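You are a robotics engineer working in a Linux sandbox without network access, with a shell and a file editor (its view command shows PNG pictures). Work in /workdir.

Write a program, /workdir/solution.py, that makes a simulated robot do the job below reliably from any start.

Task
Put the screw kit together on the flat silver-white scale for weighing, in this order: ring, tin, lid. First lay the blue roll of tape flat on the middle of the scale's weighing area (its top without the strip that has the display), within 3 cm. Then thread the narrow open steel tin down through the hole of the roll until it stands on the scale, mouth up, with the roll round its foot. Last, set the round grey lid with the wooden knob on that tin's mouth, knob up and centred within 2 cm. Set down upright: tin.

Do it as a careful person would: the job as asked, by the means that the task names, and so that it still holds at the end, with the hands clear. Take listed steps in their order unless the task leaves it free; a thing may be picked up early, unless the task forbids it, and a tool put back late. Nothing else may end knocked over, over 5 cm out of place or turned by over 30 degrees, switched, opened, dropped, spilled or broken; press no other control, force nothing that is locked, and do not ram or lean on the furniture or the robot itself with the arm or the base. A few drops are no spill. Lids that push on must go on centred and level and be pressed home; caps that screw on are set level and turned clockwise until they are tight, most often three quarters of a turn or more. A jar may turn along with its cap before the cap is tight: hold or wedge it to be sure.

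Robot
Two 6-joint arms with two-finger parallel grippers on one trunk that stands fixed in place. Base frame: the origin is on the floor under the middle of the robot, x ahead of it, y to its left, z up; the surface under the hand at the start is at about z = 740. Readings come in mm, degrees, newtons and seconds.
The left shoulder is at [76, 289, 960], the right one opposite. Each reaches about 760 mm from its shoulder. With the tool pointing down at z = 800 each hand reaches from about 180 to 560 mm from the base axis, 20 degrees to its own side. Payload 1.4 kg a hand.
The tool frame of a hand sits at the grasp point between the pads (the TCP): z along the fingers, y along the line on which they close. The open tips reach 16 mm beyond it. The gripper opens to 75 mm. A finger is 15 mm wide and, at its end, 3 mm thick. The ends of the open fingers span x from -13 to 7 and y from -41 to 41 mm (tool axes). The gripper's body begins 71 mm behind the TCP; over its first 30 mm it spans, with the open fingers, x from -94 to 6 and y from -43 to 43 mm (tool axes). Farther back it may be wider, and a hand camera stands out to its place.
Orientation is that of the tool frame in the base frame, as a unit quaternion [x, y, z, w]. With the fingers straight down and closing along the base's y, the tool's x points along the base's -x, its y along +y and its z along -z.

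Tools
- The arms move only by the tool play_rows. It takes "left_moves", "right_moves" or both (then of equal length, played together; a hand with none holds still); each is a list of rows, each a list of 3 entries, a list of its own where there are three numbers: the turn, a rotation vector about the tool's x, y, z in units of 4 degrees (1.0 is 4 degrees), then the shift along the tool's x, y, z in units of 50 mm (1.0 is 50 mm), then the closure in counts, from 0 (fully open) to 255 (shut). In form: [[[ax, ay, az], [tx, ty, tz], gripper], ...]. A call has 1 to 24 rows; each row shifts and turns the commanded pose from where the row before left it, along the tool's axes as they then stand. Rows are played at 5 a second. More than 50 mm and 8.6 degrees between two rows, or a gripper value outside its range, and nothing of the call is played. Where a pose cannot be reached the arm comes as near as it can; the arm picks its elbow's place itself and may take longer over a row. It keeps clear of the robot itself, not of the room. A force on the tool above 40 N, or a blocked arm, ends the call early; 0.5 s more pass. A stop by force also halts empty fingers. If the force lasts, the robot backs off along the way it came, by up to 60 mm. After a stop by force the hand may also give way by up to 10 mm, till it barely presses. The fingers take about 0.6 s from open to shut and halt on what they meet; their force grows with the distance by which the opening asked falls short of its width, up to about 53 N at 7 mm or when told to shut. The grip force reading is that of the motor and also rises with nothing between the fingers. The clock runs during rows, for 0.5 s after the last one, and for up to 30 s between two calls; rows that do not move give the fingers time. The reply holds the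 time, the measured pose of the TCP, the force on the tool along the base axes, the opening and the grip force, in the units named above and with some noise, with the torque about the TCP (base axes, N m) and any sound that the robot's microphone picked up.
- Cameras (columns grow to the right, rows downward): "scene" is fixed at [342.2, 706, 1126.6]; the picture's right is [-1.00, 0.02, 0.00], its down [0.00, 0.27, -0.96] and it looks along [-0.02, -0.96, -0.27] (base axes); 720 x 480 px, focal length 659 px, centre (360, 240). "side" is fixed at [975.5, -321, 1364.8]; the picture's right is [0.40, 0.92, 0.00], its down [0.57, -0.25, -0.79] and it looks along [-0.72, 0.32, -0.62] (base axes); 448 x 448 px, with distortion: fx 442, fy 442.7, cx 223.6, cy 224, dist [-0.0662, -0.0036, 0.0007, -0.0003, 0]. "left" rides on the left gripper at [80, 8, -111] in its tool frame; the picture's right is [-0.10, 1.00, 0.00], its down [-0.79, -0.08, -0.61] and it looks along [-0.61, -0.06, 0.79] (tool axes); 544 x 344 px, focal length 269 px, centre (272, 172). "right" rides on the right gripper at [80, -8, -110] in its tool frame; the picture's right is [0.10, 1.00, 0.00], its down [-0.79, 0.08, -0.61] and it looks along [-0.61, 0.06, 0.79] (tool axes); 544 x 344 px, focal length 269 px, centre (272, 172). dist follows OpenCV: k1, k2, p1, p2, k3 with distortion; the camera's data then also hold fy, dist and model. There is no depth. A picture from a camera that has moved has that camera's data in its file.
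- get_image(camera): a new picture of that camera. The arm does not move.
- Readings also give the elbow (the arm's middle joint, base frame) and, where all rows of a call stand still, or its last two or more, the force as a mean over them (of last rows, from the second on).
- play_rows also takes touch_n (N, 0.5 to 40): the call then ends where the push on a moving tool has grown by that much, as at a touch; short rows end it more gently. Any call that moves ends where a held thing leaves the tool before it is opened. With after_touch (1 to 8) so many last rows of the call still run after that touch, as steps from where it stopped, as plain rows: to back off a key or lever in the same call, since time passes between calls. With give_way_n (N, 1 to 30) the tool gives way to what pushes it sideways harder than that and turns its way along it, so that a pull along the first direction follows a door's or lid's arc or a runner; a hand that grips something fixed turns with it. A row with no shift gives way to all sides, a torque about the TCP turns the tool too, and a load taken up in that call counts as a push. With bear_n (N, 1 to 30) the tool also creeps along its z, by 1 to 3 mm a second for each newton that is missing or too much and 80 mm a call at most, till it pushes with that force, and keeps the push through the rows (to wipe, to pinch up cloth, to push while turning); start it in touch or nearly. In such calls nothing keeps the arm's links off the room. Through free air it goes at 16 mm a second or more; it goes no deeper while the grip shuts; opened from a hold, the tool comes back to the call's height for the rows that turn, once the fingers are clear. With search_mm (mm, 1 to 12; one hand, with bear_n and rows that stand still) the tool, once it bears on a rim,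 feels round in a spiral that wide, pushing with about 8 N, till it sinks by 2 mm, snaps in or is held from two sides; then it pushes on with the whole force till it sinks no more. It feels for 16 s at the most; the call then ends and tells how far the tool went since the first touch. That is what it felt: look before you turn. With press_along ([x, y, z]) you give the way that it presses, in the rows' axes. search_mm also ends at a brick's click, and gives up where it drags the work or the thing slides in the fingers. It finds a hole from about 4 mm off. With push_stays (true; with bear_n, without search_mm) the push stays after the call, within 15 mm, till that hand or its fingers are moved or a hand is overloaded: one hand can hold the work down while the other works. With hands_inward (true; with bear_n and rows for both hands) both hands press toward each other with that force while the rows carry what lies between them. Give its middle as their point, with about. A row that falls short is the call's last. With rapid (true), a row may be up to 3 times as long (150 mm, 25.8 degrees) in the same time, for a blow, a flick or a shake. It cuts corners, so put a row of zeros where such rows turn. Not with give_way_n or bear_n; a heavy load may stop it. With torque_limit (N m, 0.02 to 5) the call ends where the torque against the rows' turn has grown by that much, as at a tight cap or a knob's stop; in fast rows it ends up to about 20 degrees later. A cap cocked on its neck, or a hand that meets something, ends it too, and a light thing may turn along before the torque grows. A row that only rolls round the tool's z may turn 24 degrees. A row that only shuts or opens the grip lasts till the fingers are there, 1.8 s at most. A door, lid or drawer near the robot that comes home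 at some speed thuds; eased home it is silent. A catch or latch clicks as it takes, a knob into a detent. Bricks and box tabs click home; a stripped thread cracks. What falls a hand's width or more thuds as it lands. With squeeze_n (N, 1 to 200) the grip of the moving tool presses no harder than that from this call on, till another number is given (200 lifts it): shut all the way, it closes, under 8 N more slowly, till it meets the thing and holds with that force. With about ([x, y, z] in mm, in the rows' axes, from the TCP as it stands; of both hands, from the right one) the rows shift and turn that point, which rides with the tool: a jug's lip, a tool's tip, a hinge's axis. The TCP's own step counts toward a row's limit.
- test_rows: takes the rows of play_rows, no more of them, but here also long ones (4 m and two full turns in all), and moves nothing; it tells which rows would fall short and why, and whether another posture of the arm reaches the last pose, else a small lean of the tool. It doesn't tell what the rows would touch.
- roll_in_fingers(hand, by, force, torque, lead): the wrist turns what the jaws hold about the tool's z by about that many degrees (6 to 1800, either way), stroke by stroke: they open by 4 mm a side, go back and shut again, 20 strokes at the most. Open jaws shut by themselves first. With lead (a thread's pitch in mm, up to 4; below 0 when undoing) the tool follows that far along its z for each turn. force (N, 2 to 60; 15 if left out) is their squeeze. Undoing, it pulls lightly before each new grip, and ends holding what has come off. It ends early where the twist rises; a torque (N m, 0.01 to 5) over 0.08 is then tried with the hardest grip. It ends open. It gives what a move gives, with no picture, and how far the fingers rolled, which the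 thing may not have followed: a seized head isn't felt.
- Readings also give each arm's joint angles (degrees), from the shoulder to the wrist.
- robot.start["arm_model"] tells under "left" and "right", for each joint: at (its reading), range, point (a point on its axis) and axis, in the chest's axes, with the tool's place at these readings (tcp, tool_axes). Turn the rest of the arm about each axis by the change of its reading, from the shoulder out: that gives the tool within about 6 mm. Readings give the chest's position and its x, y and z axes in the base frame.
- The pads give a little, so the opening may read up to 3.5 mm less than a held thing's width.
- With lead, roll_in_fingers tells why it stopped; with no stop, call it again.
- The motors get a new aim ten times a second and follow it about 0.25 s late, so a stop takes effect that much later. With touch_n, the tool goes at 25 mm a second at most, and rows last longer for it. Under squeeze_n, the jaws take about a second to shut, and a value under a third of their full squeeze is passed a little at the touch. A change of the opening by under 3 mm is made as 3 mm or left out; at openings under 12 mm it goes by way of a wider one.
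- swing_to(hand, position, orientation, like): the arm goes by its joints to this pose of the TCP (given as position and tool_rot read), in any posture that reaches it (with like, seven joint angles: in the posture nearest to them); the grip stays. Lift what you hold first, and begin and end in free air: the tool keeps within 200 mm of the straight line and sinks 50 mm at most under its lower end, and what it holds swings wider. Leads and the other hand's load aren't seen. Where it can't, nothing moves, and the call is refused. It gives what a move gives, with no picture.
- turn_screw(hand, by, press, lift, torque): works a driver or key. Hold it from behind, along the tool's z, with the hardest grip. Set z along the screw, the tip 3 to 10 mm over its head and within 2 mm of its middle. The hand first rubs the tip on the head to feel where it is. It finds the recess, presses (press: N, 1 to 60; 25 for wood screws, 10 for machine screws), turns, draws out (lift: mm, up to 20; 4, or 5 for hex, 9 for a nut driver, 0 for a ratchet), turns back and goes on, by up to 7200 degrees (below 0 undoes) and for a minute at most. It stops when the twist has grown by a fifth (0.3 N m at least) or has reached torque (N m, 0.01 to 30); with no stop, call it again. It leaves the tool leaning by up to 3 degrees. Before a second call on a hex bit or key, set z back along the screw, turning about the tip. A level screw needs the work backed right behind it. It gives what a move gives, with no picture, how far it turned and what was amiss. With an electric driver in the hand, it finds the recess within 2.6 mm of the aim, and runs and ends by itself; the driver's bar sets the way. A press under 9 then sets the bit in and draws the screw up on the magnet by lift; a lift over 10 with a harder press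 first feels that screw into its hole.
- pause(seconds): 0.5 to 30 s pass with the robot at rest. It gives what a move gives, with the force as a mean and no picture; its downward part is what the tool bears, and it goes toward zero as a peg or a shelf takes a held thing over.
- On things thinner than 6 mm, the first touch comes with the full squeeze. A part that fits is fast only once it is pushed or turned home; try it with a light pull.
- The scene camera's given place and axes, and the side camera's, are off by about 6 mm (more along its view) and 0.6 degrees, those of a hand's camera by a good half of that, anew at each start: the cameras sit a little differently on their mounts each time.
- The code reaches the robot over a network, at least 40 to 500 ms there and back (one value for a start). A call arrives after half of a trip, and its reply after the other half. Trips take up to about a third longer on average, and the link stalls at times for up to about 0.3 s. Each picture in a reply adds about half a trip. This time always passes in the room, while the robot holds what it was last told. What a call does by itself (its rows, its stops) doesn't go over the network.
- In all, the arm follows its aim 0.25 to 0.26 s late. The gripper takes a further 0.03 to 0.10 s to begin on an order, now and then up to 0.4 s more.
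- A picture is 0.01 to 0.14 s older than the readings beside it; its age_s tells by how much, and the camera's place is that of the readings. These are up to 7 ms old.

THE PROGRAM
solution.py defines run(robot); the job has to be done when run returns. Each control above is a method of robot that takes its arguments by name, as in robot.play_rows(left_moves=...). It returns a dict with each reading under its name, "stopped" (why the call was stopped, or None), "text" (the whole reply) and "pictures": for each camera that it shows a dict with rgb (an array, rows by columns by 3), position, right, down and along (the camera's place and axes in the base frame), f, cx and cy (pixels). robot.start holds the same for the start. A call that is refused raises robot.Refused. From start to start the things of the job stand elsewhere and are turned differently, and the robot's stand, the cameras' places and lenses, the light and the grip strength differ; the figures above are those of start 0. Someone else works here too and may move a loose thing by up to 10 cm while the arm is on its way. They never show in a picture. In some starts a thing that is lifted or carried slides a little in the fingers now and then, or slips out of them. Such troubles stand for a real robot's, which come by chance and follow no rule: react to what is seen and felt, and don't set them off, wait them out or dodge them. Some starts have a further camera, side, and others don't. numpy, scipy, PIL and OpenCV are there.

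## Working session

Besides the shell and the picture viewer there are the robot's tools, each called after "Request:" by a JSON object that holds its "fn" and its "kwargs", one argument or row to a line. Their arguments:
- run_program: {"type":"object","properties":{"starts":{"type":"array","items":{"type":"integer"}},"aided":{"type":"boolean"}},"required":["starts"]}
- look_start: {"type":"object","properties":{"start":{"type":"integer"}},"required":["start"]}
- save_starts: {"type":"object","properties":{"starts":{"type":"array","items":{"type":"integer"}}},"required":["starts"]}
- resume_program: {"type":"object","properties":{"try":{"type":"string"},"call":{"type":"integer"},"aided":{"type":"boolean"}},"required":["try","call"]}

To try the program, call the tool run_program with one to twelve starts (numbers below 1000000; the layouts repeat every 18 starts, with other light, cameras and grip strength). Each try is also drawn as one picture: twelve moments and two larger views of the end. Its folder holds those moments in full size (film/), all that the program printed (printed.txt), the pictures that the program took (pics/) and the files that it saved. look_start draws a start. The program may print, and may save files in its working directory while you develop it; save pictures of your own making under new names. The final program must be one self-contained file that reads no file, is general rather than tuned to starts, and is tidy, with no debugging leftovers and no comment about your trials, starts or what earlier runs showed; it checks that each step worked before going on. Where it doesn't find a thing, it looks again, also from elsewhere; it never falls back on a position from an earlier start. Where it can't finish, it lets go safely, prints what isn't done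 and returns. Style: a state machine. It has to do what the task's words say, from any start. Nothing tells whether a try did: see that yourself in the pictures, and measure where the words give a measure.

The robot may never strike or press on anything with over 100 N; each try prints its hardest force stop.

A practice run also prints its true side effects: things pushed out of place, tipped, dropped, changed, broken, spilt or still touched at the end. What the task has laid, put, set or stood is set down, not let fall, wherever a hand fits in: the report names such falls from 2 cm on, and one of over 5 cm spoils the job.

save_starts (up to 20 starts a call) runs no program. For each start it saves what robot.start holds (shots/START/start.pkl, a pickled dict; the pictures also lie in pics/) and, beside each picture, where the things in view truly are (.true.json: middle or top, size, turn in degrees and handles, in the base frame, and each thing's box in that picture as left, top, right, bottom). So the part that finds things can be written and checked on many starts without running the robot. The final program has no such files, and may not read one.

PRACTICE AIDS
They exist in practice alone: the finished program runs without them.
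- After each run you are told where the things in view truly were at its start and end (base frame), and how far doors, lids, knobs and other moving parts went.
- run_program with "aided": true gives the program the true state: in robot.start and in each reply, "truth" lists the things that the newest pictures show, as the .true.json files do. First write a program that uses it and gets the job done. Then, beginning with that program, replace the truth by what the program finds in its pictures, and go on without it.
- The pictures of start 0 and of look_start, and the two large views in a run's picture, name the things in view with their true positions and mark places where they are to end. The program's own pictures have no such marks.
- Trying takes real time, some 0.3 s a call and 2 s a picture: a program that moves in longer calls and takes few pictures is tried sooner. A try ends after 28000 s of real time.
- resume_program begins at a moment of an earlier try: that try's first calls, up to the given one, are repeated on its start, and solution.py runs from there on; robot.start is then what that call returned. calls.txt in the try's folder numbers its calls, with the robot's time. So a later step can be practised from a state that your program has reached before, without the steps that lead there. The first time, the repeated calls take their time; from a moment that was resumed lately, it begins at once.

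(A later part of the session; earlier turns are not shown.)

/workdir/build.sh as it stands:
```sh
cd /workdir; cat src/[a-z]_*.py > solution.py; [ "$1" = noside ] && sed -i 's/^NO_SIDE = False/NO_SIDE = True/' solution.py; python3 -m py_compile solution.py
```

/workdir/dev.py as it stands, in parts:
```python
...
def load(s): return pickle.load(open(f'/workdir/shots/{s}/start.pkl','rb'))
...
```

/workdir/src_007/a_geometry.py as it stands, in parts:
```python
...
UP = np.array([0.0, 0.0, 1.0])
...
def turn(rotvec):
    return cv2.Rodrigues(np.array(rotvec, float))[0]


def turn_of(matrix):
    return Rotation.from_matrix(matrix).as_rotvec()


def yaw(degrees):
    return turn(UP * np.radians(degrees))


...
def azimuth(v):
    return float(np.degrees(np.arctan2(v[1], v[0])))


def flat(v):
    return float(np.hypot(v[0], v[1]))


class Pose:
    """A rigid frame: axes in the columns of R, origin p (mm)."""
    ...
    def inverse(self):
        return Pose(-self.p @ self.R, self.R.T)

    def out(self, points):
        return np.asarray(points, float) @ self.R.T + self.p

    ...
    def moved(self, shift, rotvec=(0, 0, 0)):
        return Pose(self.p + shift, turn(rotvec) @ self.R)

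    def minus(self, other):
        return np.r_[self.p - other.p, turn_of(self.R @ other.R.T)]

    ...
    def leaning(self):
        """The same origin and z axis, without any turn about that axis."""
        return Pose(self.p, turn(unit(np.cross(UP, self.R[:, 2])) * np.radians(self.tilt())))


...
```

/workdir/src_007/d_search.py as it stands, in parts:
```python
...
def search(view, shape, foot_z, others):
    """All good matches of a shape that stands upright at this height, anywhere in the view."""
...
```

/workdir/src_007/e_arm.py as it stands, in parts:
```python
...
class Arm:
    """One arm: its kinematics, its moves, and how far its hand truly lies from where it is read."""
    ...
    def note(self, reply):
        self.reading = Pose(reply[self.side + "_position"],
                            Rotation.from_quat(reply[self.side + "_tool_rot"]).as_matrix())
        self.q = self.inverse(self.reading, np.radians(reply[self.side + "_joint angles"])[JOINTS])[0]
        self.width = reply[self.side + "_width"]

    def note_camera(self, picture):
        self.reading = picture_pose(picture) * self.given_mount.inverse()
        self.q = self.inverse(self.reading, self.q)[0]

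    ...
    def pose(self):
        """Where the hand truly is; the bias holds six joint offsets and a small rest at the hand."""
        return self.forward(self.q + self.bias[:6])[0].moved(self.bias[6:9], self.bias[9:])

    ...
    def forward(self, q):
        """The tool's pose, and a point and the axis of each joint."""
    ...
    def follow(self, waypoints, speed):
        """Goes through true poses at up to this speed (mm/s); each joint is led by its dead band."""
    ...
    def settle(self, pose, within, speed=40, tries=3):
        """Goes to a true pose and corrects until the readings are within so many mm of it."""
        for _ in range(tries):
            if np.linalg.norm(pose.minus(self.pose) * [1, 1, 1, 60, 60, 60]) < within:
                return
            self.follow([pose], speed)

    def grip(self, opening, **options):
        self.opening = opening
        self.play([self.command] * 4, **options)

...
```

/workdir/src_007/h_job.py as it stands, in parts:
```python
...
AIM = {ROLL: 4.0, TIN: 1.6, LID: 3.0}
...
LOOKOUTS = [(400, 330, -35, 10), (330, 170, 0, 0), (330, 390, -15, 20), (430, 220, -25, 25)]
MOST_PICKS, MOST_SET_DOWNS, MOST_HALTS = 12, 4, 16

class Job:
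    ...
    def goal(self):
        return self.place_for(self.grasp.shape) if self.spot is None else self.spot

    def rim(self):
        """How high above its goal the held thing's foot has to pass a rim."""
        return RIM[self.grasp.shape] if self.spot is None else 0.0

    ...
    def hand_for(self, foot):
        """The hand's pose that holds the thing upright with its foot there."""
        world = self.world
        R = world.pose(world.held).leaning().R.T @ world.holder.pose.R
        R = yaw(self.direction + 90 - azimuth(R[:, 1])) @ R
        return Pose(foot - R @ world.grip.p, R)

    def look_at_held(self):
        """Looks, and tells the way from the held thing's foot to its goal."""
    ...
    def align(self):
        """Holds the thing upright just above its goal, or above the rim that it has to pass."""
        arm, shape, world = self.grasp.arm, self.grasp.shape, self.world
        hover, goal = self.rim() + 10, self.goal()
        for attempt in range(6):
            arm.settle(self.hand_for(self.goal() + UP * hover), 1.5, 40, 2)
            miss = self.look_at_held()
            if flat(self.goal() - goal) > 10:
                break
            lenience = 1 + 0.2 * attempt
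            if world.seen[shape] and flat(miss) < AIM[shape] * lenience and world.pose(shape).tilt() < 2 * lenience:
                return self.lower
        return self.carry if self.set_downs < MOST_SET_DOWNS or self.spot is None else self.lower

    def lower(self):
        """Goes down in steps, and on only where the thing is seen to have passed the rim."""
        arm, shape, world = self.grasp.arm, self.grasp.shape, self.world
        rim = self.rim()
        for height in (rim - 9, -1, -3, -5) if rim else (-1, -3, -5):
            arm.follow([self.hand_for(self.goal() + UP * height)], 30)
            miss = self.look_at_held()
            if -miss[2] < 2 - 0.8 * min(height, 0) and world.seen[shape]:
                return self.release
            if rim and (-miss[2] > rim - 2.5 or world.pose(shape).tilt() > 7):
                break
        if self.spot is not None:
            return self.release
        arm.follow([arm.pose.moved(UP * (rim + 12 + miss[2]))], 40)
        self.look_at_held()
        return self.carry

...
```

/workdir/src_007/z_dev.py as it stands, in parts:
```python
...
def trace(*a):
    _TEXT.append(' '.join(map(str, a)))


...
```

```bash
cd /workdir && cat > t21.py <<'E'
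import pickle,glob,numpy as np,sys
np.set_printoptions(precision=2,suppress=True,linewidth=200,floatmode='fixed')
def rows(f):
    held=None;out=[]
    for e in pickle.load(open(f,'rb')):
        if e[0]=='pick': held=(e[1],e[2])
        elif e[0]=='drop': held=None
        elif e[0]=='follow':
            _,side,q0,qt,off,q1=e
            out.append((side,held[1][:3] if held and held[0]==side else '-',*map(np.degrees,(q0,qt,off,q1))))
    return out
if __name__=='__main__':
  if len(sys.argv)>2:
    for side,h,q0,qt,off,q1 in rows(f'runs/{sys.argv[1]}/log.pkl'):
        if side==sys.argv[2] and h==sys.argv[3]:
            print(h,'want',(qt-q0)[1:4],'got',(q1-q0)[1:4],'cmd',(qt+off)[1:4],'lag',(qt+off-q1)[1:4])
  else:
    for f in sorted(glob.glob('runs/00[78]*/log.pkl')):
        R=rows(f)
        for side in('left','right'):
            r=[x for x in R if x[0]==side and x[1]=='-']
            if len(r)<8: continue
            mv=np.array([x[5]-x[2] for x in r]);lag=np.array([x[3]+x[4]-x[5] for x in r])
            b=[(np.median(lag[mv[:,j]>.5,j])-np.median(lag[mv[:,j]<-.5,j]))/2 for j in range(6)]
            print(f[5:-8].ljust(12),side.ljust(5),len(r),np.array(b))
E
python3 t21.py 2>/dev/null; python3 t21.py 008_start29 left tin | sed -n 3,36p
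```

```text
007_start10  left  17 [0.17 0.12 0.25 0.29 0.35 0.28]
007_start10  right 8 [0.21 0.19 0.17 0.43 0.16 0.41]
007_start2   left  13 [0.22 0.08 0.19 0.39 0.32 0.40]
007_start2   right 11 [0.24 0.54 0.31 0.40 0.36 0.31]
007_start3   left  8 [0.22 0.54 0.16 0.28 0.36 0.39]
007_start3   right 18 [0.22 0.08 0.21 0.32 0.21 0.28]
007_start6   right 26 [0.23 0.22 0.36 0.29 0.28 0.24]
007_start8   left  21 [0.28 0.16 0.25 0.35 0.41 0.35]
007_start9   left  33 [0.20 0.10 0.42 0.42 0.22 0.21]
008_start18  left  10 [ 0.14 -0.01  0.12  0.31  0.20  0.37]
008_start18  right 18 [0.29 0.05 0.35 0.39 0.34 0.30]
008_start19  left  28 [0.14 0.03 0.31 0.47 0.06 0.34]
008_start22  left  17 [0.24 0.10 0.08 0.48 0.49 0.33]
008_start22  right 11 [ 0.17 -0.02  0.08  0.21  0.17  0.36]
008_start23  left  19 [0.25 0.11 0.13 0.34 0.38 0.28]
008_start23  right 13 [ 0.19  0.11 -0.03  0.31  0.28  0.45]
008_start25  left  9 [0.27 0.05 0.06 0.45 0.17 0.47]
008_start25  right 21 [0.36 0.42 0.71 0.61 0.24 0.59]
008_start29  left  38 [0.25 0.22 0.47 0.39 0.26 0.29]
008_start30  left  10 [ 0.12  0.22 -0.09  0.32  0.15  0.13]
008_start30  right 17 [0.16 0.16 0.31 0.46 0.19 0.32]
008_start31  left  24 [0.26 0.03 0.45 0.48 0.27 0.27]
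008_start32  right 25 [0.23 0.19 0.35 0.30 0.21 0.32]
008_start33  left  16 [0.19 0.30 0.35 0.47 0.23 0.24]
008_start33  right 13 [0.30 0.43 0.26 0.43 0.27 0.33]
008_start34  left  41 [0.20 0.14 0.36 0.42 0.17 0.39]
008_start35  left  11 [0.20 0.21 0.27 0.49 0.44 0.41]
008_start35  right 16 [0.29 0.25 0.36 0.32 0.30 0.44]
tin want [ 27.05 -62.14  33.27] got [ 26.81 -61.85  33.36] cmd [58.14 49.63 19.65] lag [ 0.29 -0.78 -0.55]
tin want [ 6.12 -5.09  1.44] got [ 6.33 -5.47  1.66] cmd [64.28 44.54 21.09] lag [-0.05 -0.13 -0.72]
tin want [ 0.60 -2.06  2.05] got [ 0.19 -0.91  1.36] cmd [64.89 42.48 23.14] lag [ 0.07 -0.69 -0.24]
tin want [ 0.40 -1.15  0.69] got [ 0.13 -0.71  0.37] cmd [65.29 41.34 23.83] lag [ 0.34 -1.13  0.09]
tin want [0.00 0.01 0.12] got [0.03 0.18 0.39] cmd [65.29 41.35 23.94] lag [ 0.09 -0.92 -0.33]
tin want [-0.03 -0.18 -0.27] got [ 0.62 -2.16  0.46] cmd [65.26 41.17 23.07] lag [-0.57  1.07 -1.66]
tin want [-0.88  2.52 -1.02] got [-1.53  4.39 -1.53] cmd [62.62 44.06 22.05] lag [-2.00  0.24 -1.48]
tin want [ 0.65 -1.88  0.51] got [ 0.13 -0.25 -0.43] cmd [65.13 41.39 23.16] lag [ 0.39 -2.19  0.06]
tin want [ 0.73  2.32 -3.36] got [ 0.55  1.18 -2.62] cmd [65.86 44.51 19.21] lag [ 0.35  0.27 -1.55]
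tin want [-0.46 -1.86  2.32] got [-0.83 -0.23  1.37] cmd [63.53 41.84 22.13] lag [-1.54 -1.35 -0.43]
tin want [-0.17 -8.50  8.93] got [-0.09 -8.88  8.53] cmd [65.23 33.35 31.05] lag [ 0.05 -0.51 -0.20]
tin want [-0.24  8.75 -8.21] got [ 0.12  9.29 -8.36] cmd [64.99 42.90 22.24] lag [-0.55 -0.10 -0.84]
tin want [-0.37 -0.53  0.15] got [-1.59  0.65 -0.02] cmd [62.75 41.57 22.99] lag [-1.20 -2.08 -0.07]
tin want [ 0.85  3.64 -4.78] got [ 1.11  2.18 -4.48] cmd [65.46 46.02 17.61] lag [ 0.13  0.72 -1.18]
tin want [-0.50 -1.68  2.18] got [-0.59 -1.43  2.86] cmd [63.09 43.55 20.39] lag [-1.91  0.22 -1.51]
tin want [-1.20 -6.14  7.70] got [-1.69 -4.75  6.59] cmd [61.90 37.41 28.31] lag [-1.61 -0.78 -0.31]
tin want [ 1.20  5.01 -5.57] got [ 1.20  5.73 -5.68] cmd [64.96 43.22 22.14] lag [-0.10  0.08 -1.15]
tin want [ 0.00 -0.73  0.11] got [ 0.05 -0.53  0.30] cmd [64.96 41.69 22.84] lag [-0.15 -0.92 -0.74]
tin want [ 0.51 -1.31  1.05] got [-0.06 -0.26  0.13] cmd [65.48 40.38 23.89] lag [ 0.40 -1.74  0.22]
tin want [ 0.57 -1.05  0.92] got [ 0.43 -1.13  0.75] cmd [66.04 39.33 24.80] lag [ 0.54 -1.66  0.38]
tin want [-0.12  0.67 -0.15] got [-0.91  2.83 -1.02] cmd [64.05 40.80 24.06] lag [-0.84 -2.40  0.34]
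tin want [ 0.79 -2.16  0.87] got [ 0.84 -1.95  1.26] cmd [66.71 38.92 25.52] lag [ 0.98 -2.33  0.54]
tin want [-0.18  0.18 -0.54] got [-0.33  0.71 -0.75] cmd [64.66 39.89 24.38] lag [-1.09 -1.28 -0.26]
tin want [ 0.15 -0.52  0.20] got [ 0.71 -1.59  0.64] cmd [66.68 38.58 25.18] lag [ 0.22 -1.01 -0.10]
tin want [-0.49  0.85 -0.07] got [-0.19  1.36 -0.33] cmd [64.31 40.22 24.51] lag [-2.21 -0.18 -0.65]
tin want [-0.30 -0.50  0.25] got [-0.84 -1.76  1.43] cmd [64.01 38.93 25.36] lag [-1.68  0.28 -1.23]
tin want [-0.89  4.14 -3.20] got [-0.81  5.49 -3.60] cmd [63.12 43.86 21.68] lag [-2.14  0.48 -1.62]
tin want [-0.09 -1.36  0.40] got [-0.39 -1.78  0.44] cmd [63.03 41.71 22.68] lag [-1.84  0.10 -1.06]
tin want [-0.29 -5.95  7.04] got [-1.11 -4.45  6.06] cmd [62.74 35.76 29.73] lag [-1.23 -0.79 -0.27]
tin want [ 0.86  6.67 -7.05] got [ 1.31  6.46 -6.38] cmd [65.46 43.23 22.07] lag [ 0.13  0.36 -1.49]
tin want [-0.45  0.21 -0.68] got [-0.42  0.64 -0.56] cmd [63.15 43.44 21.39] lag [-1.76 -0.07 -1.60]
tin want [ 0.05 -1.25  0.79] got [-0.83 -0.74  0.32] cmd [63.20 41.40 22.78] lag [-1.19 -0.69 -0.96]
tin want [ 0.88 -0.49  0.45] got [ 0.45  0.82 -0.42] cmd [65.94 40.91 23.23] lag [ 1.11 -2.00 -0.09]
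tin want [ 1.34  1.55 -2.54] got [ 1.73  0.87 -2.44] cmd [67.29 43.26 20.09] lag [ 0.35  0.26 -1.20]
```

```bash
cd /workdir && cat > t22.py <<'E'
from dev import *
np.set_printoptions(precision=2,suppress=True,linewidth=200,floatmode='fixed')
run,side,t0,t1=sys.argv[1],sys.argv[2],float(sys.argv[3]),float(sys.argv[4])
L=pickle.load(open(f'runs/{run}/log.pkl','rb'))
class R:pass
r=R();r.start=L[0][3];arm=Arm(r,side);cmd=arm.reading
for e in L[1:]:
    if e[0]!='call':continue
    k=side+'_moves'
    if e[1]=='swing_to' and e[2]['hand']==side: cmd=Pose(e[2]['position'],Rotation.from_quat(e[2]['orientation']).as_matrix());arm.note(e[3])
    if k in e[2]:
        show=t0<=e[3]['clock']<=t1
        for row in e[2][k]:
            cmd=cmd*Pose(np.array(row[1])*50,turn(np.radians(np.array(row[0])*4)))
            if show and len(e[2][k])<6: print('     row',cmd.p,np.degrees(arm.inverse(cmd,arm.q)[0])[1:4])
        arm.note(e[3])
        if e[3]['stopped']: cmd=arm.reading
        if show: print(e[3]['clock'],len(e[2][k]),'cmd',cmd.p,np.degrees(arm.inverse(cmd,arm.q)[0])[1:4],'read',arm.reading.p,np.degrees(arm.q)[1:4],np.array(e[3][side+'_joint angles'])[[1,3,4]],e[3][side+'_wrist_force'])
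    if e[1]=='get_image' and e[2]['camera']==side and t0<=e[3]['clock']<=t1:
        arm.note_camera(e[3]['pictures'][side]);print('   pic',e[3]['clock'],arm.reading.p,np.degrees(arm.q)[1:4])
E
python3 t22.py 008_start29 left 141 151
```

```text
Traceback (most recent call last):
  File "/workdir/t22.py", line 19, in <module>
    if e[1]=='get_image' and e[2]['camera']==side and t0<=e[3]['clock']<=t1:
                                                          ~~~~^^^^^^^^^
KeyError: 'clock'
```

```bash
cd /workdir && sed -i "s/    if e\[0\]!='call':continue/    if e[0]!='call':continue\n    T=e[3].get('clock',globals().get('T',0))/; s/and t0<=e\[3\]\['clock'\]<=t1:\$/and t0<=T<=t1:/; s/print('   pic',e\[3\]\['clock'\]/print('   pic',T/" t22.py && python3 t22.py 008_start29 left 138 151
```

```text
140.1 6 cmd [653.87   0.44 864.39] [64.28 44.54 21.09] read [651.60   2.50 861.00] [64.33 44.67 21.81] [64.30 44.80 21.80] [-11.2, 6.3, -1.9]
   pic 140.1 [652.56   2.20 861.25] [64.62 44.09 22.01]
     row [657.97   9.40 866.68] [64.89 42.49 23.13]
142.4 1 cmd [657.97   9.40 866.68] [64.89 42.48 23.13] read [653.50   7.50 861.90] [64.82 43.18 23.37] [64.80 43.30 23.20] [-9.3, 4.6, -0.6]
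     row [658.21   7.25 868.38] [65.29 41.34 23.83]
143.5 1 cmd [658.21   7.25 868.38] [65.29 41.34 23.83] read [654.20   6.40 864.40] [64.95 42.47 23.74] [64.80 42.70 23.60] [4.1, -1.4, -0.8]
   pic 143.5 [654.80   6.29 864.29] [65.17 42.08 23.88]
     row [659.04   9.92 867.96] [65.29 41.35 23.94]
145.8 1 cmd [659.04   9.92 867.96] [65.29 41.35 23.94] read [654.40  10.10 861.60] [65.21 42.26 24.27] [65.20 42.30 24.30] [-5.8, 3.2, -0.9]
     row [662.20   8.33 871.94] [65.26 41.17 23.07]
146.7 1 cmd [662.20   8.33 871.94] [65.26 41.17 23.07] read [659.30   8.40 868.60] [65.83 40.10 24.73] [65.80 40.10 24.80] [-14.1, 5.5, -1.3]
   pic 146.7 [659.89   7.88 868.93] [66.15 39.43 25.06]
     row [661.42   8.70 886.63] [63.04 42.84 22.54]
     row [659.58   9.59 883.94] [62.61 44.06 22.05]
149.1 2 cmd [659.58   9.59 883.94] [62.61 44.07 22.05] read [652.80  11.90 859.20] [64.62 43.82 23.53] [64.80 43.60 23.70] [9.8, -4.1, -1.8]
     row [659.86   5.51 871.60] [65.13 41.39 23.16]
150.0 1 cmd [659.86   5.51 871.60] [65.13 41.39 23.16] read [653.80   9.10 860.60] [64.75 43.58 23.10] [64.80 43.50 23.10] [-3.1, 1.7, -1.1]
   pic 150.0 [654.19   8.48 861.12] [64.96 43.06 23.38]
```

```bash
cd /workdir && cat > t23.py <<'E'
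from dev import *
np.set_printoptions(precision=2,suppress=True,linewidth=200,floatmode='fixed')
def data(run,side):
    L=pickle.load(open(f'runs/{run}/log.pkl','rb'))
    class R:pass
    r=R();r.start=L[0][3];arm=Arm(r,side);cmd=arm.reading;out=[];held=0
    for e in L[1:]:
        if e[0]=='pick' and e[1]==side: held={'r':1,'t':2,'l':3}[e[2][0]]
        if e[0]=='drop': held=0
        if e[0]!='call':continue
        k=side+'_moves'
        if e[1]=='swing_to' and e[2]['hand']==side: cmd=Pose(e[2]['position'],Rotation.from_quat(e[2]['orientation']).as_matrix());arm.note(e[3])
        if k in e[2]:
            for row in e[2][k]: cmd=cmd*Pose(np.array(row[1])*50,turn(np.radians(np.array(row[0])*4)))
            arm.note(e[3])
            if e[3]['stopped']: cmd=arm.reading;continue
            tool,points,axes=arm.forward(arm.q)
            F=np.array(e[3][side+'_wrist_force']);M=np.array(e[3][side+'_moment'])
            tau=np.cross(axes,tool.p-points)@F/1000+axes@M
            out.append(dict(t=e[3]['clock'],held=held,q=np.degrees(arm.q),lag=np.degrees(arm.inverse(cmd,arm.q)[0]-arm.q),tau=-tau,err=cmd.minus(arm.reading),n=len(e[2][k])))
    return out
if __name__=='__main__':
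    D=data(sys.argv[1],sys.argv[2])
    lag=np.array([d['lag'] for d in D]);tau=np.array([d['tau'] for d in D])
    for j in range(6):
        A=np.c_[lag[:,j],np.ones(len(D))];x=np.linalg.lstsq(A,tau[:,j],rcond=None)[0]
        A2=np.c_[lag,np.ones(len(D))];x2=np.linalg.lstsq(A2,tau[:,j],rcond=None)[0]
        print(j,x,'sd',tau[:,j].std().round(2),(tau[:,j]-A@x).std().round(2),'| all',x2,(tau[:,j]-A2@x2).std().round(2))
    for d in D:
        if 138<d['t']<182: print(d['t'],d['n'],d['lag'][1:4],d['tau'][1:4],d['err'][:3],np.degrees(d['err'][3:]))
E
python3 t23.py 008_start29 left
```

```text
0 [ 0.68 -0.08] sd 0.38 0.36 | all [ 0.52 -0.05 -0.01  0.05  0.17  0.08 -0.07] 0.35
1 [ 0.57 -0.38] sd 1.16 1.04 | all [-0.10  0.59  0.89  0.36  0.27  0.32  0.05] 0.86
2 [ 0.69 -0.36] sd 1.56 1.47 | all [-0.13 -0.19  0.78  0.26  0.18  0.58 -0.26] 1.45
3 [-0.19 -0.39] sd 1.23 1.23 | all [ 0.29 -0.36  0.45  0.24  0.01  0.37 -0.10] 1.16
4 [0.00 0.02] sd 0.12 0.12 | all [-0.21  0.03 -0.01 -0.03  0.07 -0.00  0.01] 0.11
5 [ 0.15 -0.03] sd 0.08 0.07 | all [ 0.08 -0.01  0.00 -0.00  0.01  0.11 -0.03] 0.07
140.1 6 [-0.05 -0.13 -0.72] [-2.42 -3.43 -2.66] [ 2.27 -2.06  3.39] [-0.25 -0.88 -0.30]
142.4 1 [ 0.07 -0.69 -0.24] [-1.34 -2.36 -2.01] [4.47 1.90 4.78] [-0.04 -0.94  0.25]
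143.5 1 [ 0.34 -1.13  0.09] [-0.13  0.54  0.67] [4.01 0.85 3.98] [-0.30 -0.64 -0.17]
145.8 1 [ 0.09 -0.92 -0.33] [-1.13 -1.64 -1.31] [ 4.64 -0.18  6.36] [-0.84 -0.88  0.22]
146.7 1 [-0.57  1.07 -1.66] [-2.11 -3.42 -2.95] [ 2.90 -0.07  3.34] [-0.80 -0.91  0.24]
149.1 2 [-2.00  0.24 -1.48] [-0.12  1.51  1.74] [ 6.78 -2.31 24.74] [-1.63 -2.81  0.22]
150.0 1 [ 0.39 -2.19  0.06] [-1.07 -1.21 -0.86] [ 6.06 -3.59 11.00] [-0.60 -1.65  0.23]
153.1 4 [ 0.35  0.27 -1.55] [0.60 0.38 0.12] [ 2.81 -2.09 -1.59] [-0.09 -1.00 -0.34]
155.4 2 [-1.55 -1.34 -0.43] [-2.61 -1.72 -0.70] [ 6.96 -4.81 28.30] [-1.37 -3.03 -0.23]
158.2 3 [ 0.05 -0.51 -0.20] [0.92 2.02 2.11] [ 1.47 -1.79  3.68] [-0.26 -0.62 -0.21]
161.7 7 [-0.55 -0.10 -0.84] [0.40 1.18 1.15] [ 3.07 -3.10  9.16] [-0.93 -1.21  0.20]
162.8 2 [-1.21 -2.07 -0.08] [-1.80 -0.50  0.28] [ 7.58 -4.77 28.67] [-1.57 -2.96  0.13]
165.6 5 [ 0.13  0.72 -1.18] [ 0.63  0.19 -0.10] [ 1.62  1.45 -3.40] [-0.57 -0.08 -0.06]
167.7 2 [-1.91  0.22 -1.52] [-2.37 -2.12 -1.26] [ 7.26 -0.90 24.30] [-1.71 -2.73  0.06]
170.2 3 [-1.61 -0.77 -0.31] [-1.93 -1.67 -0.99] [ 6.44  2.47 24.53] [-1.01 -2.50  0.46]
173.1 6 [-0.10  0.08 -1.15] [-1.54 -2.11 -1.66] [ 3.67 -0.88  3.66] [-0.02 -1.29  0.14]
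173.9 1 [-0.15 -0.91 -0.74] [-2.68 -4.22 -3.48] [ 5.56 -2.17 10.21] [-0.55 -1.74 -0.15]
175.9 1 [ 0.40 -1.74  0.22] [-0.72 -0.78 -0.54] [ 3.62 -3.44  7.21] [-0.48 -1.01 -0.46]
176.8 1 [ 0.54 -1.66  0.38] [-1.62 -2.53 -2.12] [ 2.12 -4.01  4.66] [-0.58 -0.55 -0.26]
178.7 1 [-0.84 -2.39  0.34] [-0.06  1.65  1.88] [ 6.64 -5.92 25.55] [-1.27 -2.60 -0.38]
179.6 1 [ 0.98 -2.33  0.54] [-2.94 -4.22 -3.43] [ 4.06 -2.62  3.93] [-0.45 -0.68  0.07]
181.5 1 [-1.09 -1.27 -0.26] [0.22 2.48 2.75] [ 7.02 -1.38 22.10] [-1.17 -2.35 -0.19]
```

```bash
cd /workdir && python3 - <<'E'
def sub(f,a,b,n=1):
    s=open('src/'+f).read()
    assert s.count(a)>=1,(f,a)
    open('src/'+f,'w').write(s.replace(a,b) if n==0 else s.replace(a,b,n))
f='h_job.py'
sub(f,'''        """The hand's pose that holds the thing upright with its foot there."""
        world = self.world
        R = world.pose(world.held).leaning().R.T @ world.holder.pose.R
        R = yaw(self.direction + 90 - azimuth(R[:, 1])) @ R
        return Pose(foot - R @ world.grip.p, R)
''','''        """The hand's pose that holds the thing upright with its foot there; a slight lean is left as it is."""
        world, now = self.world, self.world.holder.pose.R
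        R = world.pose(world.held).leaning().R.T @ now
        R = yaw(self.direction + 90 - azimuth(R[:, 1])) @ R
        if np.linalg.norm(turn_of(R @ now.T)) < np.radians(1.6):
            R = now
        return Pose(foot - R @ world.grip.p, R)
''')
sub(f,'''        hover, goal = self.rim() + 10, self.goal()
        for attempt in range(6):
            arm.settle(self.hand_for(self.goal() + UP * hover), 1.5, 40, 2)
            miss = self.look_at_held()
            if flat(self.goal() - goal) > 10:
                break
            lenience = 1 + 0.2 * attempt
''','''        rim, goal = self.rim(), self.goal()
        for attempt in range(6):
            lenience = 1 + 0.15 * attempt
            for _ in range(3):
                height = np.clip(world.pose(shape).p[2] - goal[2] - 3, rim + 9, rim + 16)
                arm.follow([self.hand_for(self.goal() + UP * height)], 40)
                if flat(self.goal() - world.pose(shape).p) < AIM[shape] * lenience:
                    break
            miss = self.look_at_held()
            if flat(self.goal() - goal) > 10:
                break
''')
sub(f,'MOST_PICKS, MOST_SET_DOWNS, MOST_HALTS = 12, 4, 16','MOST_PICKS, MOST_SET_DOWNS, MOST_HALTS = 12, 6, 16')
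sub(f,'''        arm.follow([arm.pose.moved(UP * (rim + 12 + miss[2]))], 40)
''','''        arm.follow([arm.pose.moved(UP * (rim + 20 + miss[2]))], 40)
''')
E
bash build.sh; cat > summ.py <<'E'
"""summ.py RUN: one line for each try"""
import glob,sys,re,pickle,numpy as np
for d in sorted(glob.glob(f'runs/{sys.argv[1]}_*'),key=lambda d:int(d.split('start')[1])):
    try: T=open(d+'/trace.txt').read()
    except OSError: print(d,'no trace');continue
    st=re.findall(r'^== (\w+)',T,re.M);out='';n=0
    short=dict(survey='',decide='',hunt='H',approach='a',reach='r',take='t',withdraw='w ',carry='c',align='g',lower='l',release='R',recover='! ',report='.',abandon='X')
    for l in T.split('\n'):
        if l.startswith('look#'): n+=1
        if l.startswith('== '):
            if n and out and out[-1] in 'rgl': out+=str(n)
            n=0;out+=short.get(l[3:],'?'+l[3:])
        if l.startswith('plan'):
            m=re.search(r"plan (\w).*\('(\w).*?', (-?\d+)",l);out+=f'{m[1].upper()}{m[2]}{m[3]}:' if m else 'NOPLAN '
    print(d.split('_')[1][5:],'d' if 'side:' in T else '-',out)
E
python3 summ.py 008
```

```text
18 - Rr43:ar2tcg1l1Rw Tr43:ar3tcg2l2Rw Ll49:ar3tcg1l2Rw .
19 - HRl43:ar3tcg2l1Rw Tl43:ar3tcg2l2Rw Ll43:ar2tcg1l2Rw .
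22 - Rl49:ar2tcg1l1Rw Tr55:ar3tcg1l2Rw Ll55:ar2tcg2l2Rw .
23 - HHHHRl43:ar2tcg1l1Rw Tr49:ar2tcg3l3Rw Ll43:ar3tcg1l1Rw .
25 - Rr46:ar2tcg2l1Rw Tr52:ar2tcg2l2Rw Lr52:arw Ll55:ar2tcg1l2Rw .
29 - Rl46:ar2tcg1l2Rw Tl49:ar5tc! Tl49:ar2tcg4l2cg1l2cg6cg2l2Rw Ll52:ar2tcg1l2Rw .
30 - Rr43:ar2tcg1l1Rw Tr40:ar3tcg2l2Rw Ll52:ar3tcg3l2Rw .
31 - Rl46:ar2tcg1l1Rw Tl46:ar2tcg3l2cg2l2Rw Ll49:ar2tcg1l2Rw .
32 - Rr46:ar2tcg1l1Rw Tr52:ar4tcg3l2Rw Lr52:ar2tcg2l2Rw .
33 - Rr43:aw Rr43:ar2tcg1l2Rw Tl43:ar2tcg2l2Rw Ll43:ar2tcg2l1Rw .
34 - HRl49:ar2tcg1l1Rw Tl58:ar4tcg1l2Rw Ll58:ar2t! Ll58:ar2tc! Ll58:ar2tcg1l2Rw .
35 - Rr43:ar2tcg1l1Rw Tr52:ar2tcg4l2Rw Ll46:ar3tcg2l1Rw .
```

Request:
{"fn": "run_program", "kwargs": {
  "starts": [29,36,37,38,39,40,41,42,43,44,45,46],
  "aided": true
}}

```text
start 29: the program ran to its end; ended at 186 s after 186 calls; force stops 0; side effects: none; picture: runs/009_start29/film.png
truly, at the start (base frame, mm): masking tape middle [398.0, 0.0, 752.0], turned -36.0 degrees; bench scale pan top [648.0, 20.0, 758.0], turned -90.0 degrees; screw tin middle [398.0, 304.0, 785.0], turned -110.0 degrees; lid middle [380.0, -150.0, 762.0], turned -90.0 degrees; bench scale tare button middle [544.0, -35.0, 759.0], slid to -0.0 (shut 0.0, open 2.0); bench scale middle [630.0, 20.0, 749.0], turned -90.0 degrees; short beech rail middle [718.0, 239.0, 749.0], turned -2.0 degrees; short beech rail middle [709.0, 321.0, 749.0], turned 0.0 degrees
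truly, at the end (base frame, mm): masking tape middle [649.0, 19.0, 770.0], turned -34.0 degrees; bench scale pan top [648.0, 20.0, 758.0], turned -90.0 degrees; screw tin middle [650.0, 17.0, 803.0], turned -107.0 degrees; lid middle [652.0, 19.0, 855.0], turned -60.0 degrees; short beech rail middle [709.0, 321.0, 749.0], turned 0.0 degrees; bench scale tare button middle [544.0, -35.0, 759.0], slid to -0.0 (shut 0.0, open 2.0); short beech rail middle [720.0, 403.0, 749.0], turned -1.0 degrees; blue crate middle [765.0, -360.0, 825.0], turned 0.0 degrees; short beech rail middle [718.0, 239.0, 749.0], turned -2.0 degrees; short beech rail middle [727.0, 485.0, 749.0], turned 1.0 degrees; bench scale middle [630.0, 20.0, 749.0], turned -90.0 degrees
truly, parts that move: bench scale tare button slides from 0 (shut) to 2 (open) mm: -0 at the start, -0 to -0 on the way, -0 at the end; lane A step key slides from 0 (shut) to 5 (open) mm: -0 at the start, -0 to -0 on the way, -0 at the end
Done: roll, tin and lid are on the scale.

start 36: the program ran to its end; ended at 195 s after 202 calls; force stops 0; side effects: none; picture: runs/009_start36/film.png
truly, at the start (base frame, mm): masking tape middle [308.0, -64.0, 752.0], turned -75.0 degrees; bench scale pan top [598.0, -30.0, 758.0], turned -90.0 degrees; screw tin middle [343.0, 77.0, 785.0], turned 77.0 degrees; lid middle [330.0, -200.0, 762.0], turned -90.0 degrees; bench scale tare button middle [494.0, -85.0, 759.0], slid to -0.0 (shut 0.0, open 2.0); bench scale middle [580.0, -30.0, 749.0], turned -90.0 degrees; short beech rail middle [668.0, 189.0, 749.0], turned -2.0 degrees; short beech rail middle [659.0, 271.0, 749.0], turned 0.0 degrees
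truly, at the end (base frame, mm): masking tape middle [600.0, -29.0, 770.0], turned -94.0 degrees; bench scale pan top [598.0, -30.0, 758.0], turned -90.0 degrees; screw tin middle [601.0, -29.0, 803.0], turned 50.0 degrees; lid middle [600.0, -29.0, 855.0], turned -59.0 degrees; short beech rail middle [659.0, 271.0, 749.0], turned 0.0 degrees; short beech rail middle [670.0, 353.0, 749.0], turned -1.0 degrees; bench scale tare button middle [494.0, -85.0, 759.0], slid to -0.0 (shut 0.0, open 2.0); short beech rail middle [668.0, 189.0, 749.0], turned -2.0 degrees; blue crate middle [715.0, -410.0, 825.0], turned 0.0 degrees; short beech rail middle [677.0, 435.0, 749.0], turned 1.0 degrees; bench scale middle [580.0, -30.0, 749.0], turned -90.0 degrees
truly, parts that move: bench scale tare button slides from 0 (shut) to 2 (open) mm: -0 at the start, -0 to -0 on the way, -0 at the end
Done: roll, tin and lid are on the scale.

start 37: the program ran to its end; ended at 142 s after 171 calls; force stops 0; side effects: none; picture: runs/009_start37/film.png
truly, at the start (base frame, mm): masking tape middle [366.0, 121.0, 752.0], turned -179.0 degrees; bench scale pan top [598.0, 70.0, 758.0], turned -90.0 degrees; screw tin middle [439.0, 315.0, 785.0], turned -136.0 degrees; lid middle [330.0, -100.0, 762.0], turned -90.0 degrees; bench scale tare button middle [494.0, 15.0, 759.0], slid to -0.0 (shut 0.0, open 2.0); bench scale middle [580.0, 70.0, 749.0], turned -90.0 degrees; short beech rail middle [668.0, 289.0, 749.0], turned -2.0 degrees; short beech rail middle [659.0, 371.0, 749.0], turned 0.0 degrees
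truly, at the end (base frame, mm): masking tape middle [598.0, 70.0, 770.0], turned -161.0 degrees; bench scale pan top [598.0, 70.0, 758.0], turned -90.0 degrees; screw tin middle [599.0, 69.0, 803.0], turned -157.0 degrees; lid middle [601.0, 69.0, 855.0], turned -57.0 degrees; short beech rail middle [659.0, 371.0, 749.0], turned 0.0 degrees; short beech rail middle [670.0, 453.0, 749.0], turned -1.0 degrees; bench scale tare button middle [494.0, 15.0, 759.0], slid to -0.0 (shut 0.0, open 2.0); short beech rail middle [668.0, 289.0, 749.0], turned -2.0 degrees; blue crate middle [715.0, -310.0, 825.0], turned 0.0 degrees; short beech rail middle [677.0, 535.0, 749.0], turned 1.0 degrees; bench scale middle [580.0, 70.0, 749.0], turned -90.0 degrees
truly, parts that move: bench scale tare button slides from 0 (shut) to 2 (open) mm: -0 at the start, -0 to -0 on the way, -0 at the end
Done: roll, tin and lid are on the scale.

start 38: the program ran to its end; ended at 246 s after 165 calls; force stops 0; side effects: none; picture: runs/009_start38/film.png
truly, at the start (base frame, mm): masking tape middle [306.0, -7.0, 752.0], turned -162.0 degrees; bench scale pan top [598.0, 20.0, 758.0], turned -90.0 degrees; screw tin middle [377.0, 270.0, 785.0], turned -139.0 degrees; lid middle [330.0, -150.0, 762.0], turned -90.0 degrees; bench scale tare button middle [494.0, -35.0, 759.0], slid to -0.0 (shut 0.0, open 2.0); bench scale middle [580.0, 20.0, 749.0], turned -90.0 degrees; short beech rail middle [668.0, 239.0, 749.0], turned -2.0 degrees; short beech rail middle [659.0, 321.0, 749.0], turned 0.0 degrees; short beech rail middle [670.0, 403.0, 749.0], turned -1.0 degrees
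truly, at the end (base frame, mm): masking tape middle [600.0, 21.0, 770.0], turned -133.0 degrees; bench scale pan top [598.0, 20.0, 758.0], turned -90.0 degrees; screw tin middle [601.0, 19.0, 803.0], turned -175.0 degrees; lid middle [603.0, 19.0, 855.0], turned -59.0 degrees; short beech rail middle [659.0, 321.0, 749.0], turned 0.0 degrees; bench scale tare button middle [494.0, -35.0, 759.0], slid to -0.0 (shut 0.0, open 2.0); short beech rail middle [670.0, 403.0, 749.0], turned -1.0 degrees; blue crate middle [715.0, -360.0, 825.0], turned 0.0 degrees; short beech rail middle [668.0, 239.0, 749.0], turned -2.0 degrees; short beech rail middle [677.0, 485.0, 749.0], turned 1.0 degrees; bench scale middle [580.0, 20.0, 749.0], turned -90.0 degrees
truly, parts that move: bench scale tare button slides from 0 (shut) to 2 (open) mm: -0 at the start, -0 to -0 on the way, -0 at the end
Done: roll, tin and lid are on the scale.

start 39: the program ran to its end; ended at 211 s after 216 calls; force stops 0; side effects: none; picture: runs/009_start39/film.png
truly, at the start (base frame, mm): masking tape middle [427.0, -60.0, 752.0], turned -32.0 degrees; bench scale pan top [648.0, -30.0, 758.0], turned -90.0 degrees; screw tin middle [471.0, 120.0, 785.0], turned 69.0 degrees; lid middle [380.0, -200.0, 762.0], turned -90.0 degrees; bench scale tare button middle [544.0, -85.0, 759.0], slid to -0.0 (shut 0.0, open 2.0); bench scale middle [630.0, -30.0, 749.0], turned -90.0 degrees
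truly, at the end (base frame, mm): masking tape middle [648.0, -30.0, 770.0], turned -55.0 degrees; bench scale pan top [648.0, -30.0, 758.0], turned -90.0 degrees; screw tin middle [648.0, -31.0, 803.0], turned 49.0 degrees; lid middle [650.0, -28.0, 855.0], turned -113.0 degrees; short beech rail middle [709.0, 271.0, 749.0], turned 0.0 degrees; short beech rail middle [720.0, 353.0, 749.0], turned -1.0 degrees; bench scale tare button middle [544.0, -85.0, 759.0], slid to -0.0 (shut 0.0, open 2.0); short beech rail middle [718.0, 189.0, 749.0], turned -2.0 degrees; blue crate middle [765.0, -410.0, 825.0], turned 0.0 degrees; short beech rail middle [727.0, 435.0, 749.0], turned 1.0 degrees; bench scale middle [630.0, -30.0, 749.0], turned -90.0 degrees
truly, parts that move: bench scale tare button slides from 0 (shut) to 2 (open) mm: -0 at the start, -0 to -0 on the way, -0 at the end
Done: roll, tin and lid are on the scale.

start 40: the program ran to its end; ended at 243 s after 160 calls; force stops 0; side effects: none; picture: runs/009_start40/film.png
truly, at the start (base frame, mm): masking tape middle [379.0, 6.0, 752.0], turned 110.0 degrees; bench scale pan top [648.0, 20.0, 758.0], turned -90.0 degrees; screw tin middle [325.0, 136.0, 785.0], turned -15.0 degrees; lid middle [380.0, -150.0, 762.0], turned -90.0 degrees; bench scale tare button middle [544.0, -35.0, 759.0], slid to -0.0 (shut 0.0, open 2.0); bench scale middle [630.0, 20.0, 749.0], turned -90.0 degrees
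truly, at the end (base frame, mm): masking tape middle [648.0, 20.0, 770.0], turned 112.0 degrees; bench scale pan top [648.0, 20.0, 758.0], turned -90.0 degrees; screw tin middle [649.0, 19.0, 803.0], turned -47.0 degrees; lid middle [648.0, 21.0, 855.0], turned -60.0 degrees; short beech rail middle [709.0, 321.0, 749.0], turned 0.0 degrees; bench scale tare button middle [544.0, -35.0, 759.0], slid to -0.0 (shut 0.0, open 2.0); short beech rail middle [720.0, 403.0, 749.0], turned -1.0 degrees; short beech rail middle [718.0, 239.0, 749.0], turned -2.0 degrees; blue crate middle [765.0, -360.0, 825.0], turned 0.0 degrees; short beech rail middle [727.0, 485.0, 749.0], turned 1.0 degrees; bench scale middle [630.0, 20.0, 749.0], turned -90.0 degrees
truly, parts that move: bench scale tare button slides from 0 (shut) to 2 (open) mm: -0 at the start, -0 to -0 on the way, -0 at the end
Done: roll, tin and lid are on the scale.

start 41: the program ran to its end; ended at 234 s after 180 calls; force stops 0; side effects: none; picture: runs/009_start41/film.png
truly, at the start (base frame, mm): masking tape middle [368.0, -7.0, 752.0], turned -161.0 degrees; bench scale pan top [598.0, 20.0, 758.0], turned -90.0 degrees; screw tin middle [307.0, 203.0, 785.0], turned -107.0 degrees; lid middle [330.0, -150.0, 762.0], turned -90.0 degrees; bench scale tare button middle [494.0, -35.0, 759.0], slid to -0.0 (shut 0.0, open 2.0); bench scale middle [580.0, 20.0, 749.0], turned -90.0 degrees
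truly, at the end (base frame, mm): masking tape middle [600.0, 21.0, 770.0], turned -160.0 degrees; screw tin middle [601.0, 22.0, 803.0], turned -141.0 degrees; lid middle [602.0, 23.0, 855.0], turned -58.0 degrees; short beech rail middle [659.0, 321.0, 749.0], turned 0.0 degrees; short beech rail middle [670.0, 403.0, 749.0], turned -1.0 degrees; bench scale tare button middle [494.0, -35.0, 759.0], slid to -0.0 (shut 0.0, open 2.0); short beech rail middle [668.0, 239.0, 749.0], turned -2.0 degrees; blue crate middle [715.0, -360.0, 825.0], turned 0.0 degrees; short beech rail middle [677.0, 485.0, 749.0], turned 1.0 degrees; bench scale middle [580.0, 20.0, 749.0], turned -90.0 degrees
truly, parts that move: bench scale tare button slides from 0 (shut) to 2 (open) mm: -0 at the start, -0 to -0 on the way, -0 at the end
Done: roll, tin and lid are on the scale.

start 42: the program ran to its end; ended at 160 s after 164 calls; force stops 0; side effects: none; picture: runs/009_start42/film.png
truly, at the start (base frame, mm): masking tape middle [356.0, -84.0, 752.0], turned -90.0 degrees; bench scale pan top [648.0, -30.0, 758.0], turned -90.0 degrees; screw tin middle [365.0, 234.0, 785.0], turned 7.0 degrees; lid middle [380.0, -200.0, 762.0], turned -90.0 degrees; bench scale tare button middle [544.0, -85.0, 759.0], slid to -0.0 (shut 0.0, open 2.0); bench scale middle [630.0, -30.0, 749.0], turned -90.0 degrees; short beech rail middle [718.0, 189.0, 749.0], turned -2.0 degrees; short beech rail middle [709.0, 271.0, 749.0], turned 0.0 degrees
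truly, at the end (base frame, mm): masking tape middle [650.0, -31.0, 770.0], turned -96.0 degrees; bench scale pan top [648.0, -30.0, 758.0], turned -90.0 degrees; screw tin middle [651.0, -31.0, 803.0], turned -28.0 degrees; lid middle [651.0, -29.0, 855.0], turned -113.0 degrees; short beech rail middle [709.0, 271.0, 749.0], turned 0.0 degrees; short beech rail middle [720.0, 353.0, 749.0], turned -1.0 degrees; bench scale tare button middle [544.0, -85.0, 759.0], slid to -0.0 (shut 0.0, open 2.0); blue crate middle [765.0, -410.0, 825.0], turned 0.0 degrees; short beech rail middle [718.0, 189.0, 749.0], turned -2.0 degrees; short beech rail middle [727.0, 435.0, 749.0], turned 1.0 degrees; bench scale middle [630.0, -30.0, 749.0], turned -90.0 degrees
truly, parts that move: bench scale tare button slides from 0 (shut) to 2 (open) mm: -0 at the start, -0 to -0 on the way, -0 at the end
Done: roll, tin and lid are on the scale.

start 43: the program ran to its end; ended at 156 s after 175 calls; force stops 0; side effects: none; picture: runs/009_start43/film.png
truly, at the start (base frame, mm): masking tape middle [341.0, 3.0, 752.0], turned 17.0 degrees; bench scale pan top [648.0, -30.0, 758.0], turned -90.0 degrees; screw tin middle [520.0, 159.0, 785.0], turned -2.0 degrees; lid middle [380.0, -200.0, 762.0], turned -90.0 degrees; bench scale tare button middle [544.0, -85.0, 759.0], slid to -0.0 (shut 0.0, open 2.0); bench scale middle [630.0, -30.0, 749.0], turned -90.0 degrees
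truly, at the end (base frame, mm): masking tape middle [650.0, -30.0, 770.0], turned -21.0 degrees; screw tin middle [651.0, -30.0, 803.0], turned -22.0 degrees; lid middle [653.0, -30.0, 855.0], turned -112.0 degrees; short beech rail middle [709.0, 271.0, 749.0], turned 0.0 degrees; short beech rail middle [720.0, 353.0, 749.0], turned -1.0 degrees; bench scale tare button middle [544.0, -85.0, 759.0], slid to -0.0 (shut 0.0, open 2.0); short beech rail middle [718.0, 189.0, 749.0], turned -2.0 degrees; blue crate middle [765.0, -410.0, 825.0], turned 0.0 degrees; short beech rail middle [727.0, 435.0, 749.0], turned 1.0 degrees; bench scale middle [630.0, -30.0, 749.0], turned -90.0 degrees; lane A step key middle [740.0, -655.0, 835.0], slid to -0.0 (shut 0.0, open 5.0)
truly, parts that move: bench scale tare button slides from 0 (shut) to 2 (open) mm: -0 at the start, -0 to -0 on the way, -0 at the end; lane A step key slides from 0 (shut) to 5 (open) mm: -0 at the start, -0 to -0 on the way, -0 at the end
Done: roll, tin and lid are on the scale.

start 44: the program ran to its end; ended at 183 s after 172 calls; force stops 0; side effects: none; picture: runs/009_start44/film.png
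truly, at the start (base frame, mm): masking tape middle [338.0, 18.0, 752.0], turned 53.0 degrees; bench scale pan top [598.0, 20.0, 758.0], turned -90.0 degrees; screw tin middle [439.0, 201.0, 785.0], turned -106.0 degrees; lid middle [330.0, -150.0, 762.0], turned -90.0 degrees; bench scale tare button middle [494.0, -35.0, 759.0], slid to -0.0 (shut 0.0, open 2.0); bench scale middle [580.0, 20.0, 749.0], turned -90.0 degrees; short beech rail middle [668.0, 239.0, 749.0], turned -2.0 degrees; short beech rail middle [659.0, 321.0, 749.0], turned 0.0 degrees; short beech rail middle [670.0, 403.0, 749.0], turned -1.0 degrees
truly, at the end (base frame, mm): masking tape middle [598.0, 19.0, 770.0], turned 78.0 degrees; bench scale pan top [598.0, 20.0, 758.0], turned -90.0 degrees; screw tin middle [600.0, 18.0, 803.0], turned -119.0 degrees; lid middle [599.0, 19.0, 855.0], turned -59.0 degrees; short beech rail middle [659.0, 321.0, 749.0], turned 0.0 degrees; short beech rail middle [670.0, 403.0, 749.0], turned -1.0 degrees; bench scale tare button middle [494.0, -35.0, 759.0], slid to -0.0 (shut 0.0, open 2.0); blue crate middle [715.0, -360.0, 825.0], turned 0.0 degrees; short beech rail middle [668.0, 239.0, 749.0], turned -2.0 degrees; short beech rail middle [677.0, 485.0, 749.0], turned 1.0 degrees; bench scale middle [580.0, 20.0, 749.0], turned -90.0 degrees
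truly, parts that move: bench scale tare button slides from 0 (shut) to 2 (open) mm: -0 at the start, -0 to -0 on the way, -0 at the end
Done: roll, tin and lid are on the scale.

start 45: the program ran to its end; ended at 207 s after 186 calls; force stops 0; side effects: none; picture: runs/009_start45/film.png
truly, at the start (base frame, mm): masking tape middle [408.0, 37.0, 752.0], turned 69.0 degrees; bench scale pan top [698.0, 20.0, 758.0], turned -90.0 degrees; screw tin middle [419.0, 209.0, 785.0], turned -58.0 degrees; lid middle [430.0, -150.0, 762.0], turned -90.0 degrees; bench scale tare button middle [594.0, -35.0, 759.0], slid to -0.0 (shut 0.0, open 2.0); bench scale middle [680.0, 20.0, 749.0], turned -90.0 degrees
truly, at the end (base frame, mm): masking tape middle [687.0, 27.0, 770.0], turned 53.0 degrees; bench scale pan top [698.0, 20.0, 758.0], turned -90.0 degrees; screw tin middle [690.0, 25.0, 803.0], turned -37.0 degrees; lid middle [690.0, 25.0, 855.0], turned -63.0 degrees; bench scale tare button middle [594.0, -35.0, 759.0], slid to -0.0 (shut 0.0, open 2.0); short beech rail middle [759.0, 321.0, 749.0], turned 0.0 degrees; short beech rail middle [770.0, 403.0, 749.0], turned -1.0 degrees; blue crate middle [815.0, -360.0, 825.0], turned 0.0 degrees; short beech rail middle [768.0, 239.0, 749.0], turned -2.0 degrees; short beech rail middle [777.0, 485.0, 749.0], turned 1.0 degrees; bench scale middle [680.0, 20.0, 749.0], turned -90.0 degrees
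truly, parts that move: bench scale tare button slides from 0 (shut) to 2 (open) mm: -0 at the start, -0 to -0 on the way, -0 at the end
Done: roll, tin and lid are on the scale.

start 46: the program ran to its end; ended at 206 s after 209 calls; force stops 0; side effects: none; picture: runs/009_start46/film.png
truly, at the start (base frame, mm): masking tape middle [333.0, -5.0, 752.0], turned 21.0 degrees; bench scale pan top [648.0, 20.0, 758.0], turned -90.0 degrees; screw tin middle [402.0, 293.0, 785.0], turned -114.0 degrees; lid middle [380.0, -150.0, 762.0], turned -90.0 degrees; bench scale tare button middle [544.0, -35.0, 759.0], slid to -0.0 (shut 0.0, open 2.0); bench scale middle [630.0, 20.0, 749.0], turned -90.0 degrees
truly, at the end (base frame, mm): masking tape middle [648.0, 19.0, 770.0], turned 64.0 degrees; bench scale pan top [648.0, 20.0, 758.0], turned -90.0 degrees; screw tin middle [649.0, 19.0, 803.0], turned -148.0 degrees; lid middle [653.0, 19.0, 855.0], turned -61.0 degrees; short beech rail middle [709.0, 321.0, 749.0], turned 0.0 degrees; bench scale tare button middle [544.0, -35.0, 759.0], slid to -0.0 (shut 0.0, open 2.0); short beech rail middle [720.0, 403.0, 749.0], turned -1.0 degrees; blue crate middle [765.0, -360.0, 825.0], turned 0.0 degrees; short beech rail middle [718.0, 239.0, 749.0], turned -2.0 degrees; short beech rail middle [727.0, 485.0, 749.0], turned 1.0 degrees; bench scale middle [630.0, 20.0, 749.0], turned -90.0 degrees
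truly, parts that move: bench scale tare button slides from 0 (shut) to 2 (open) mm: -0 at the start, -0 to -0 on the way, -0 at the end; lane A step key slides from 0 (shut) to 5 (open) mm: -0 at the start, -0 to -0 on the way, -0 at the end
Done: roll, tin and lid are on the scale.
```

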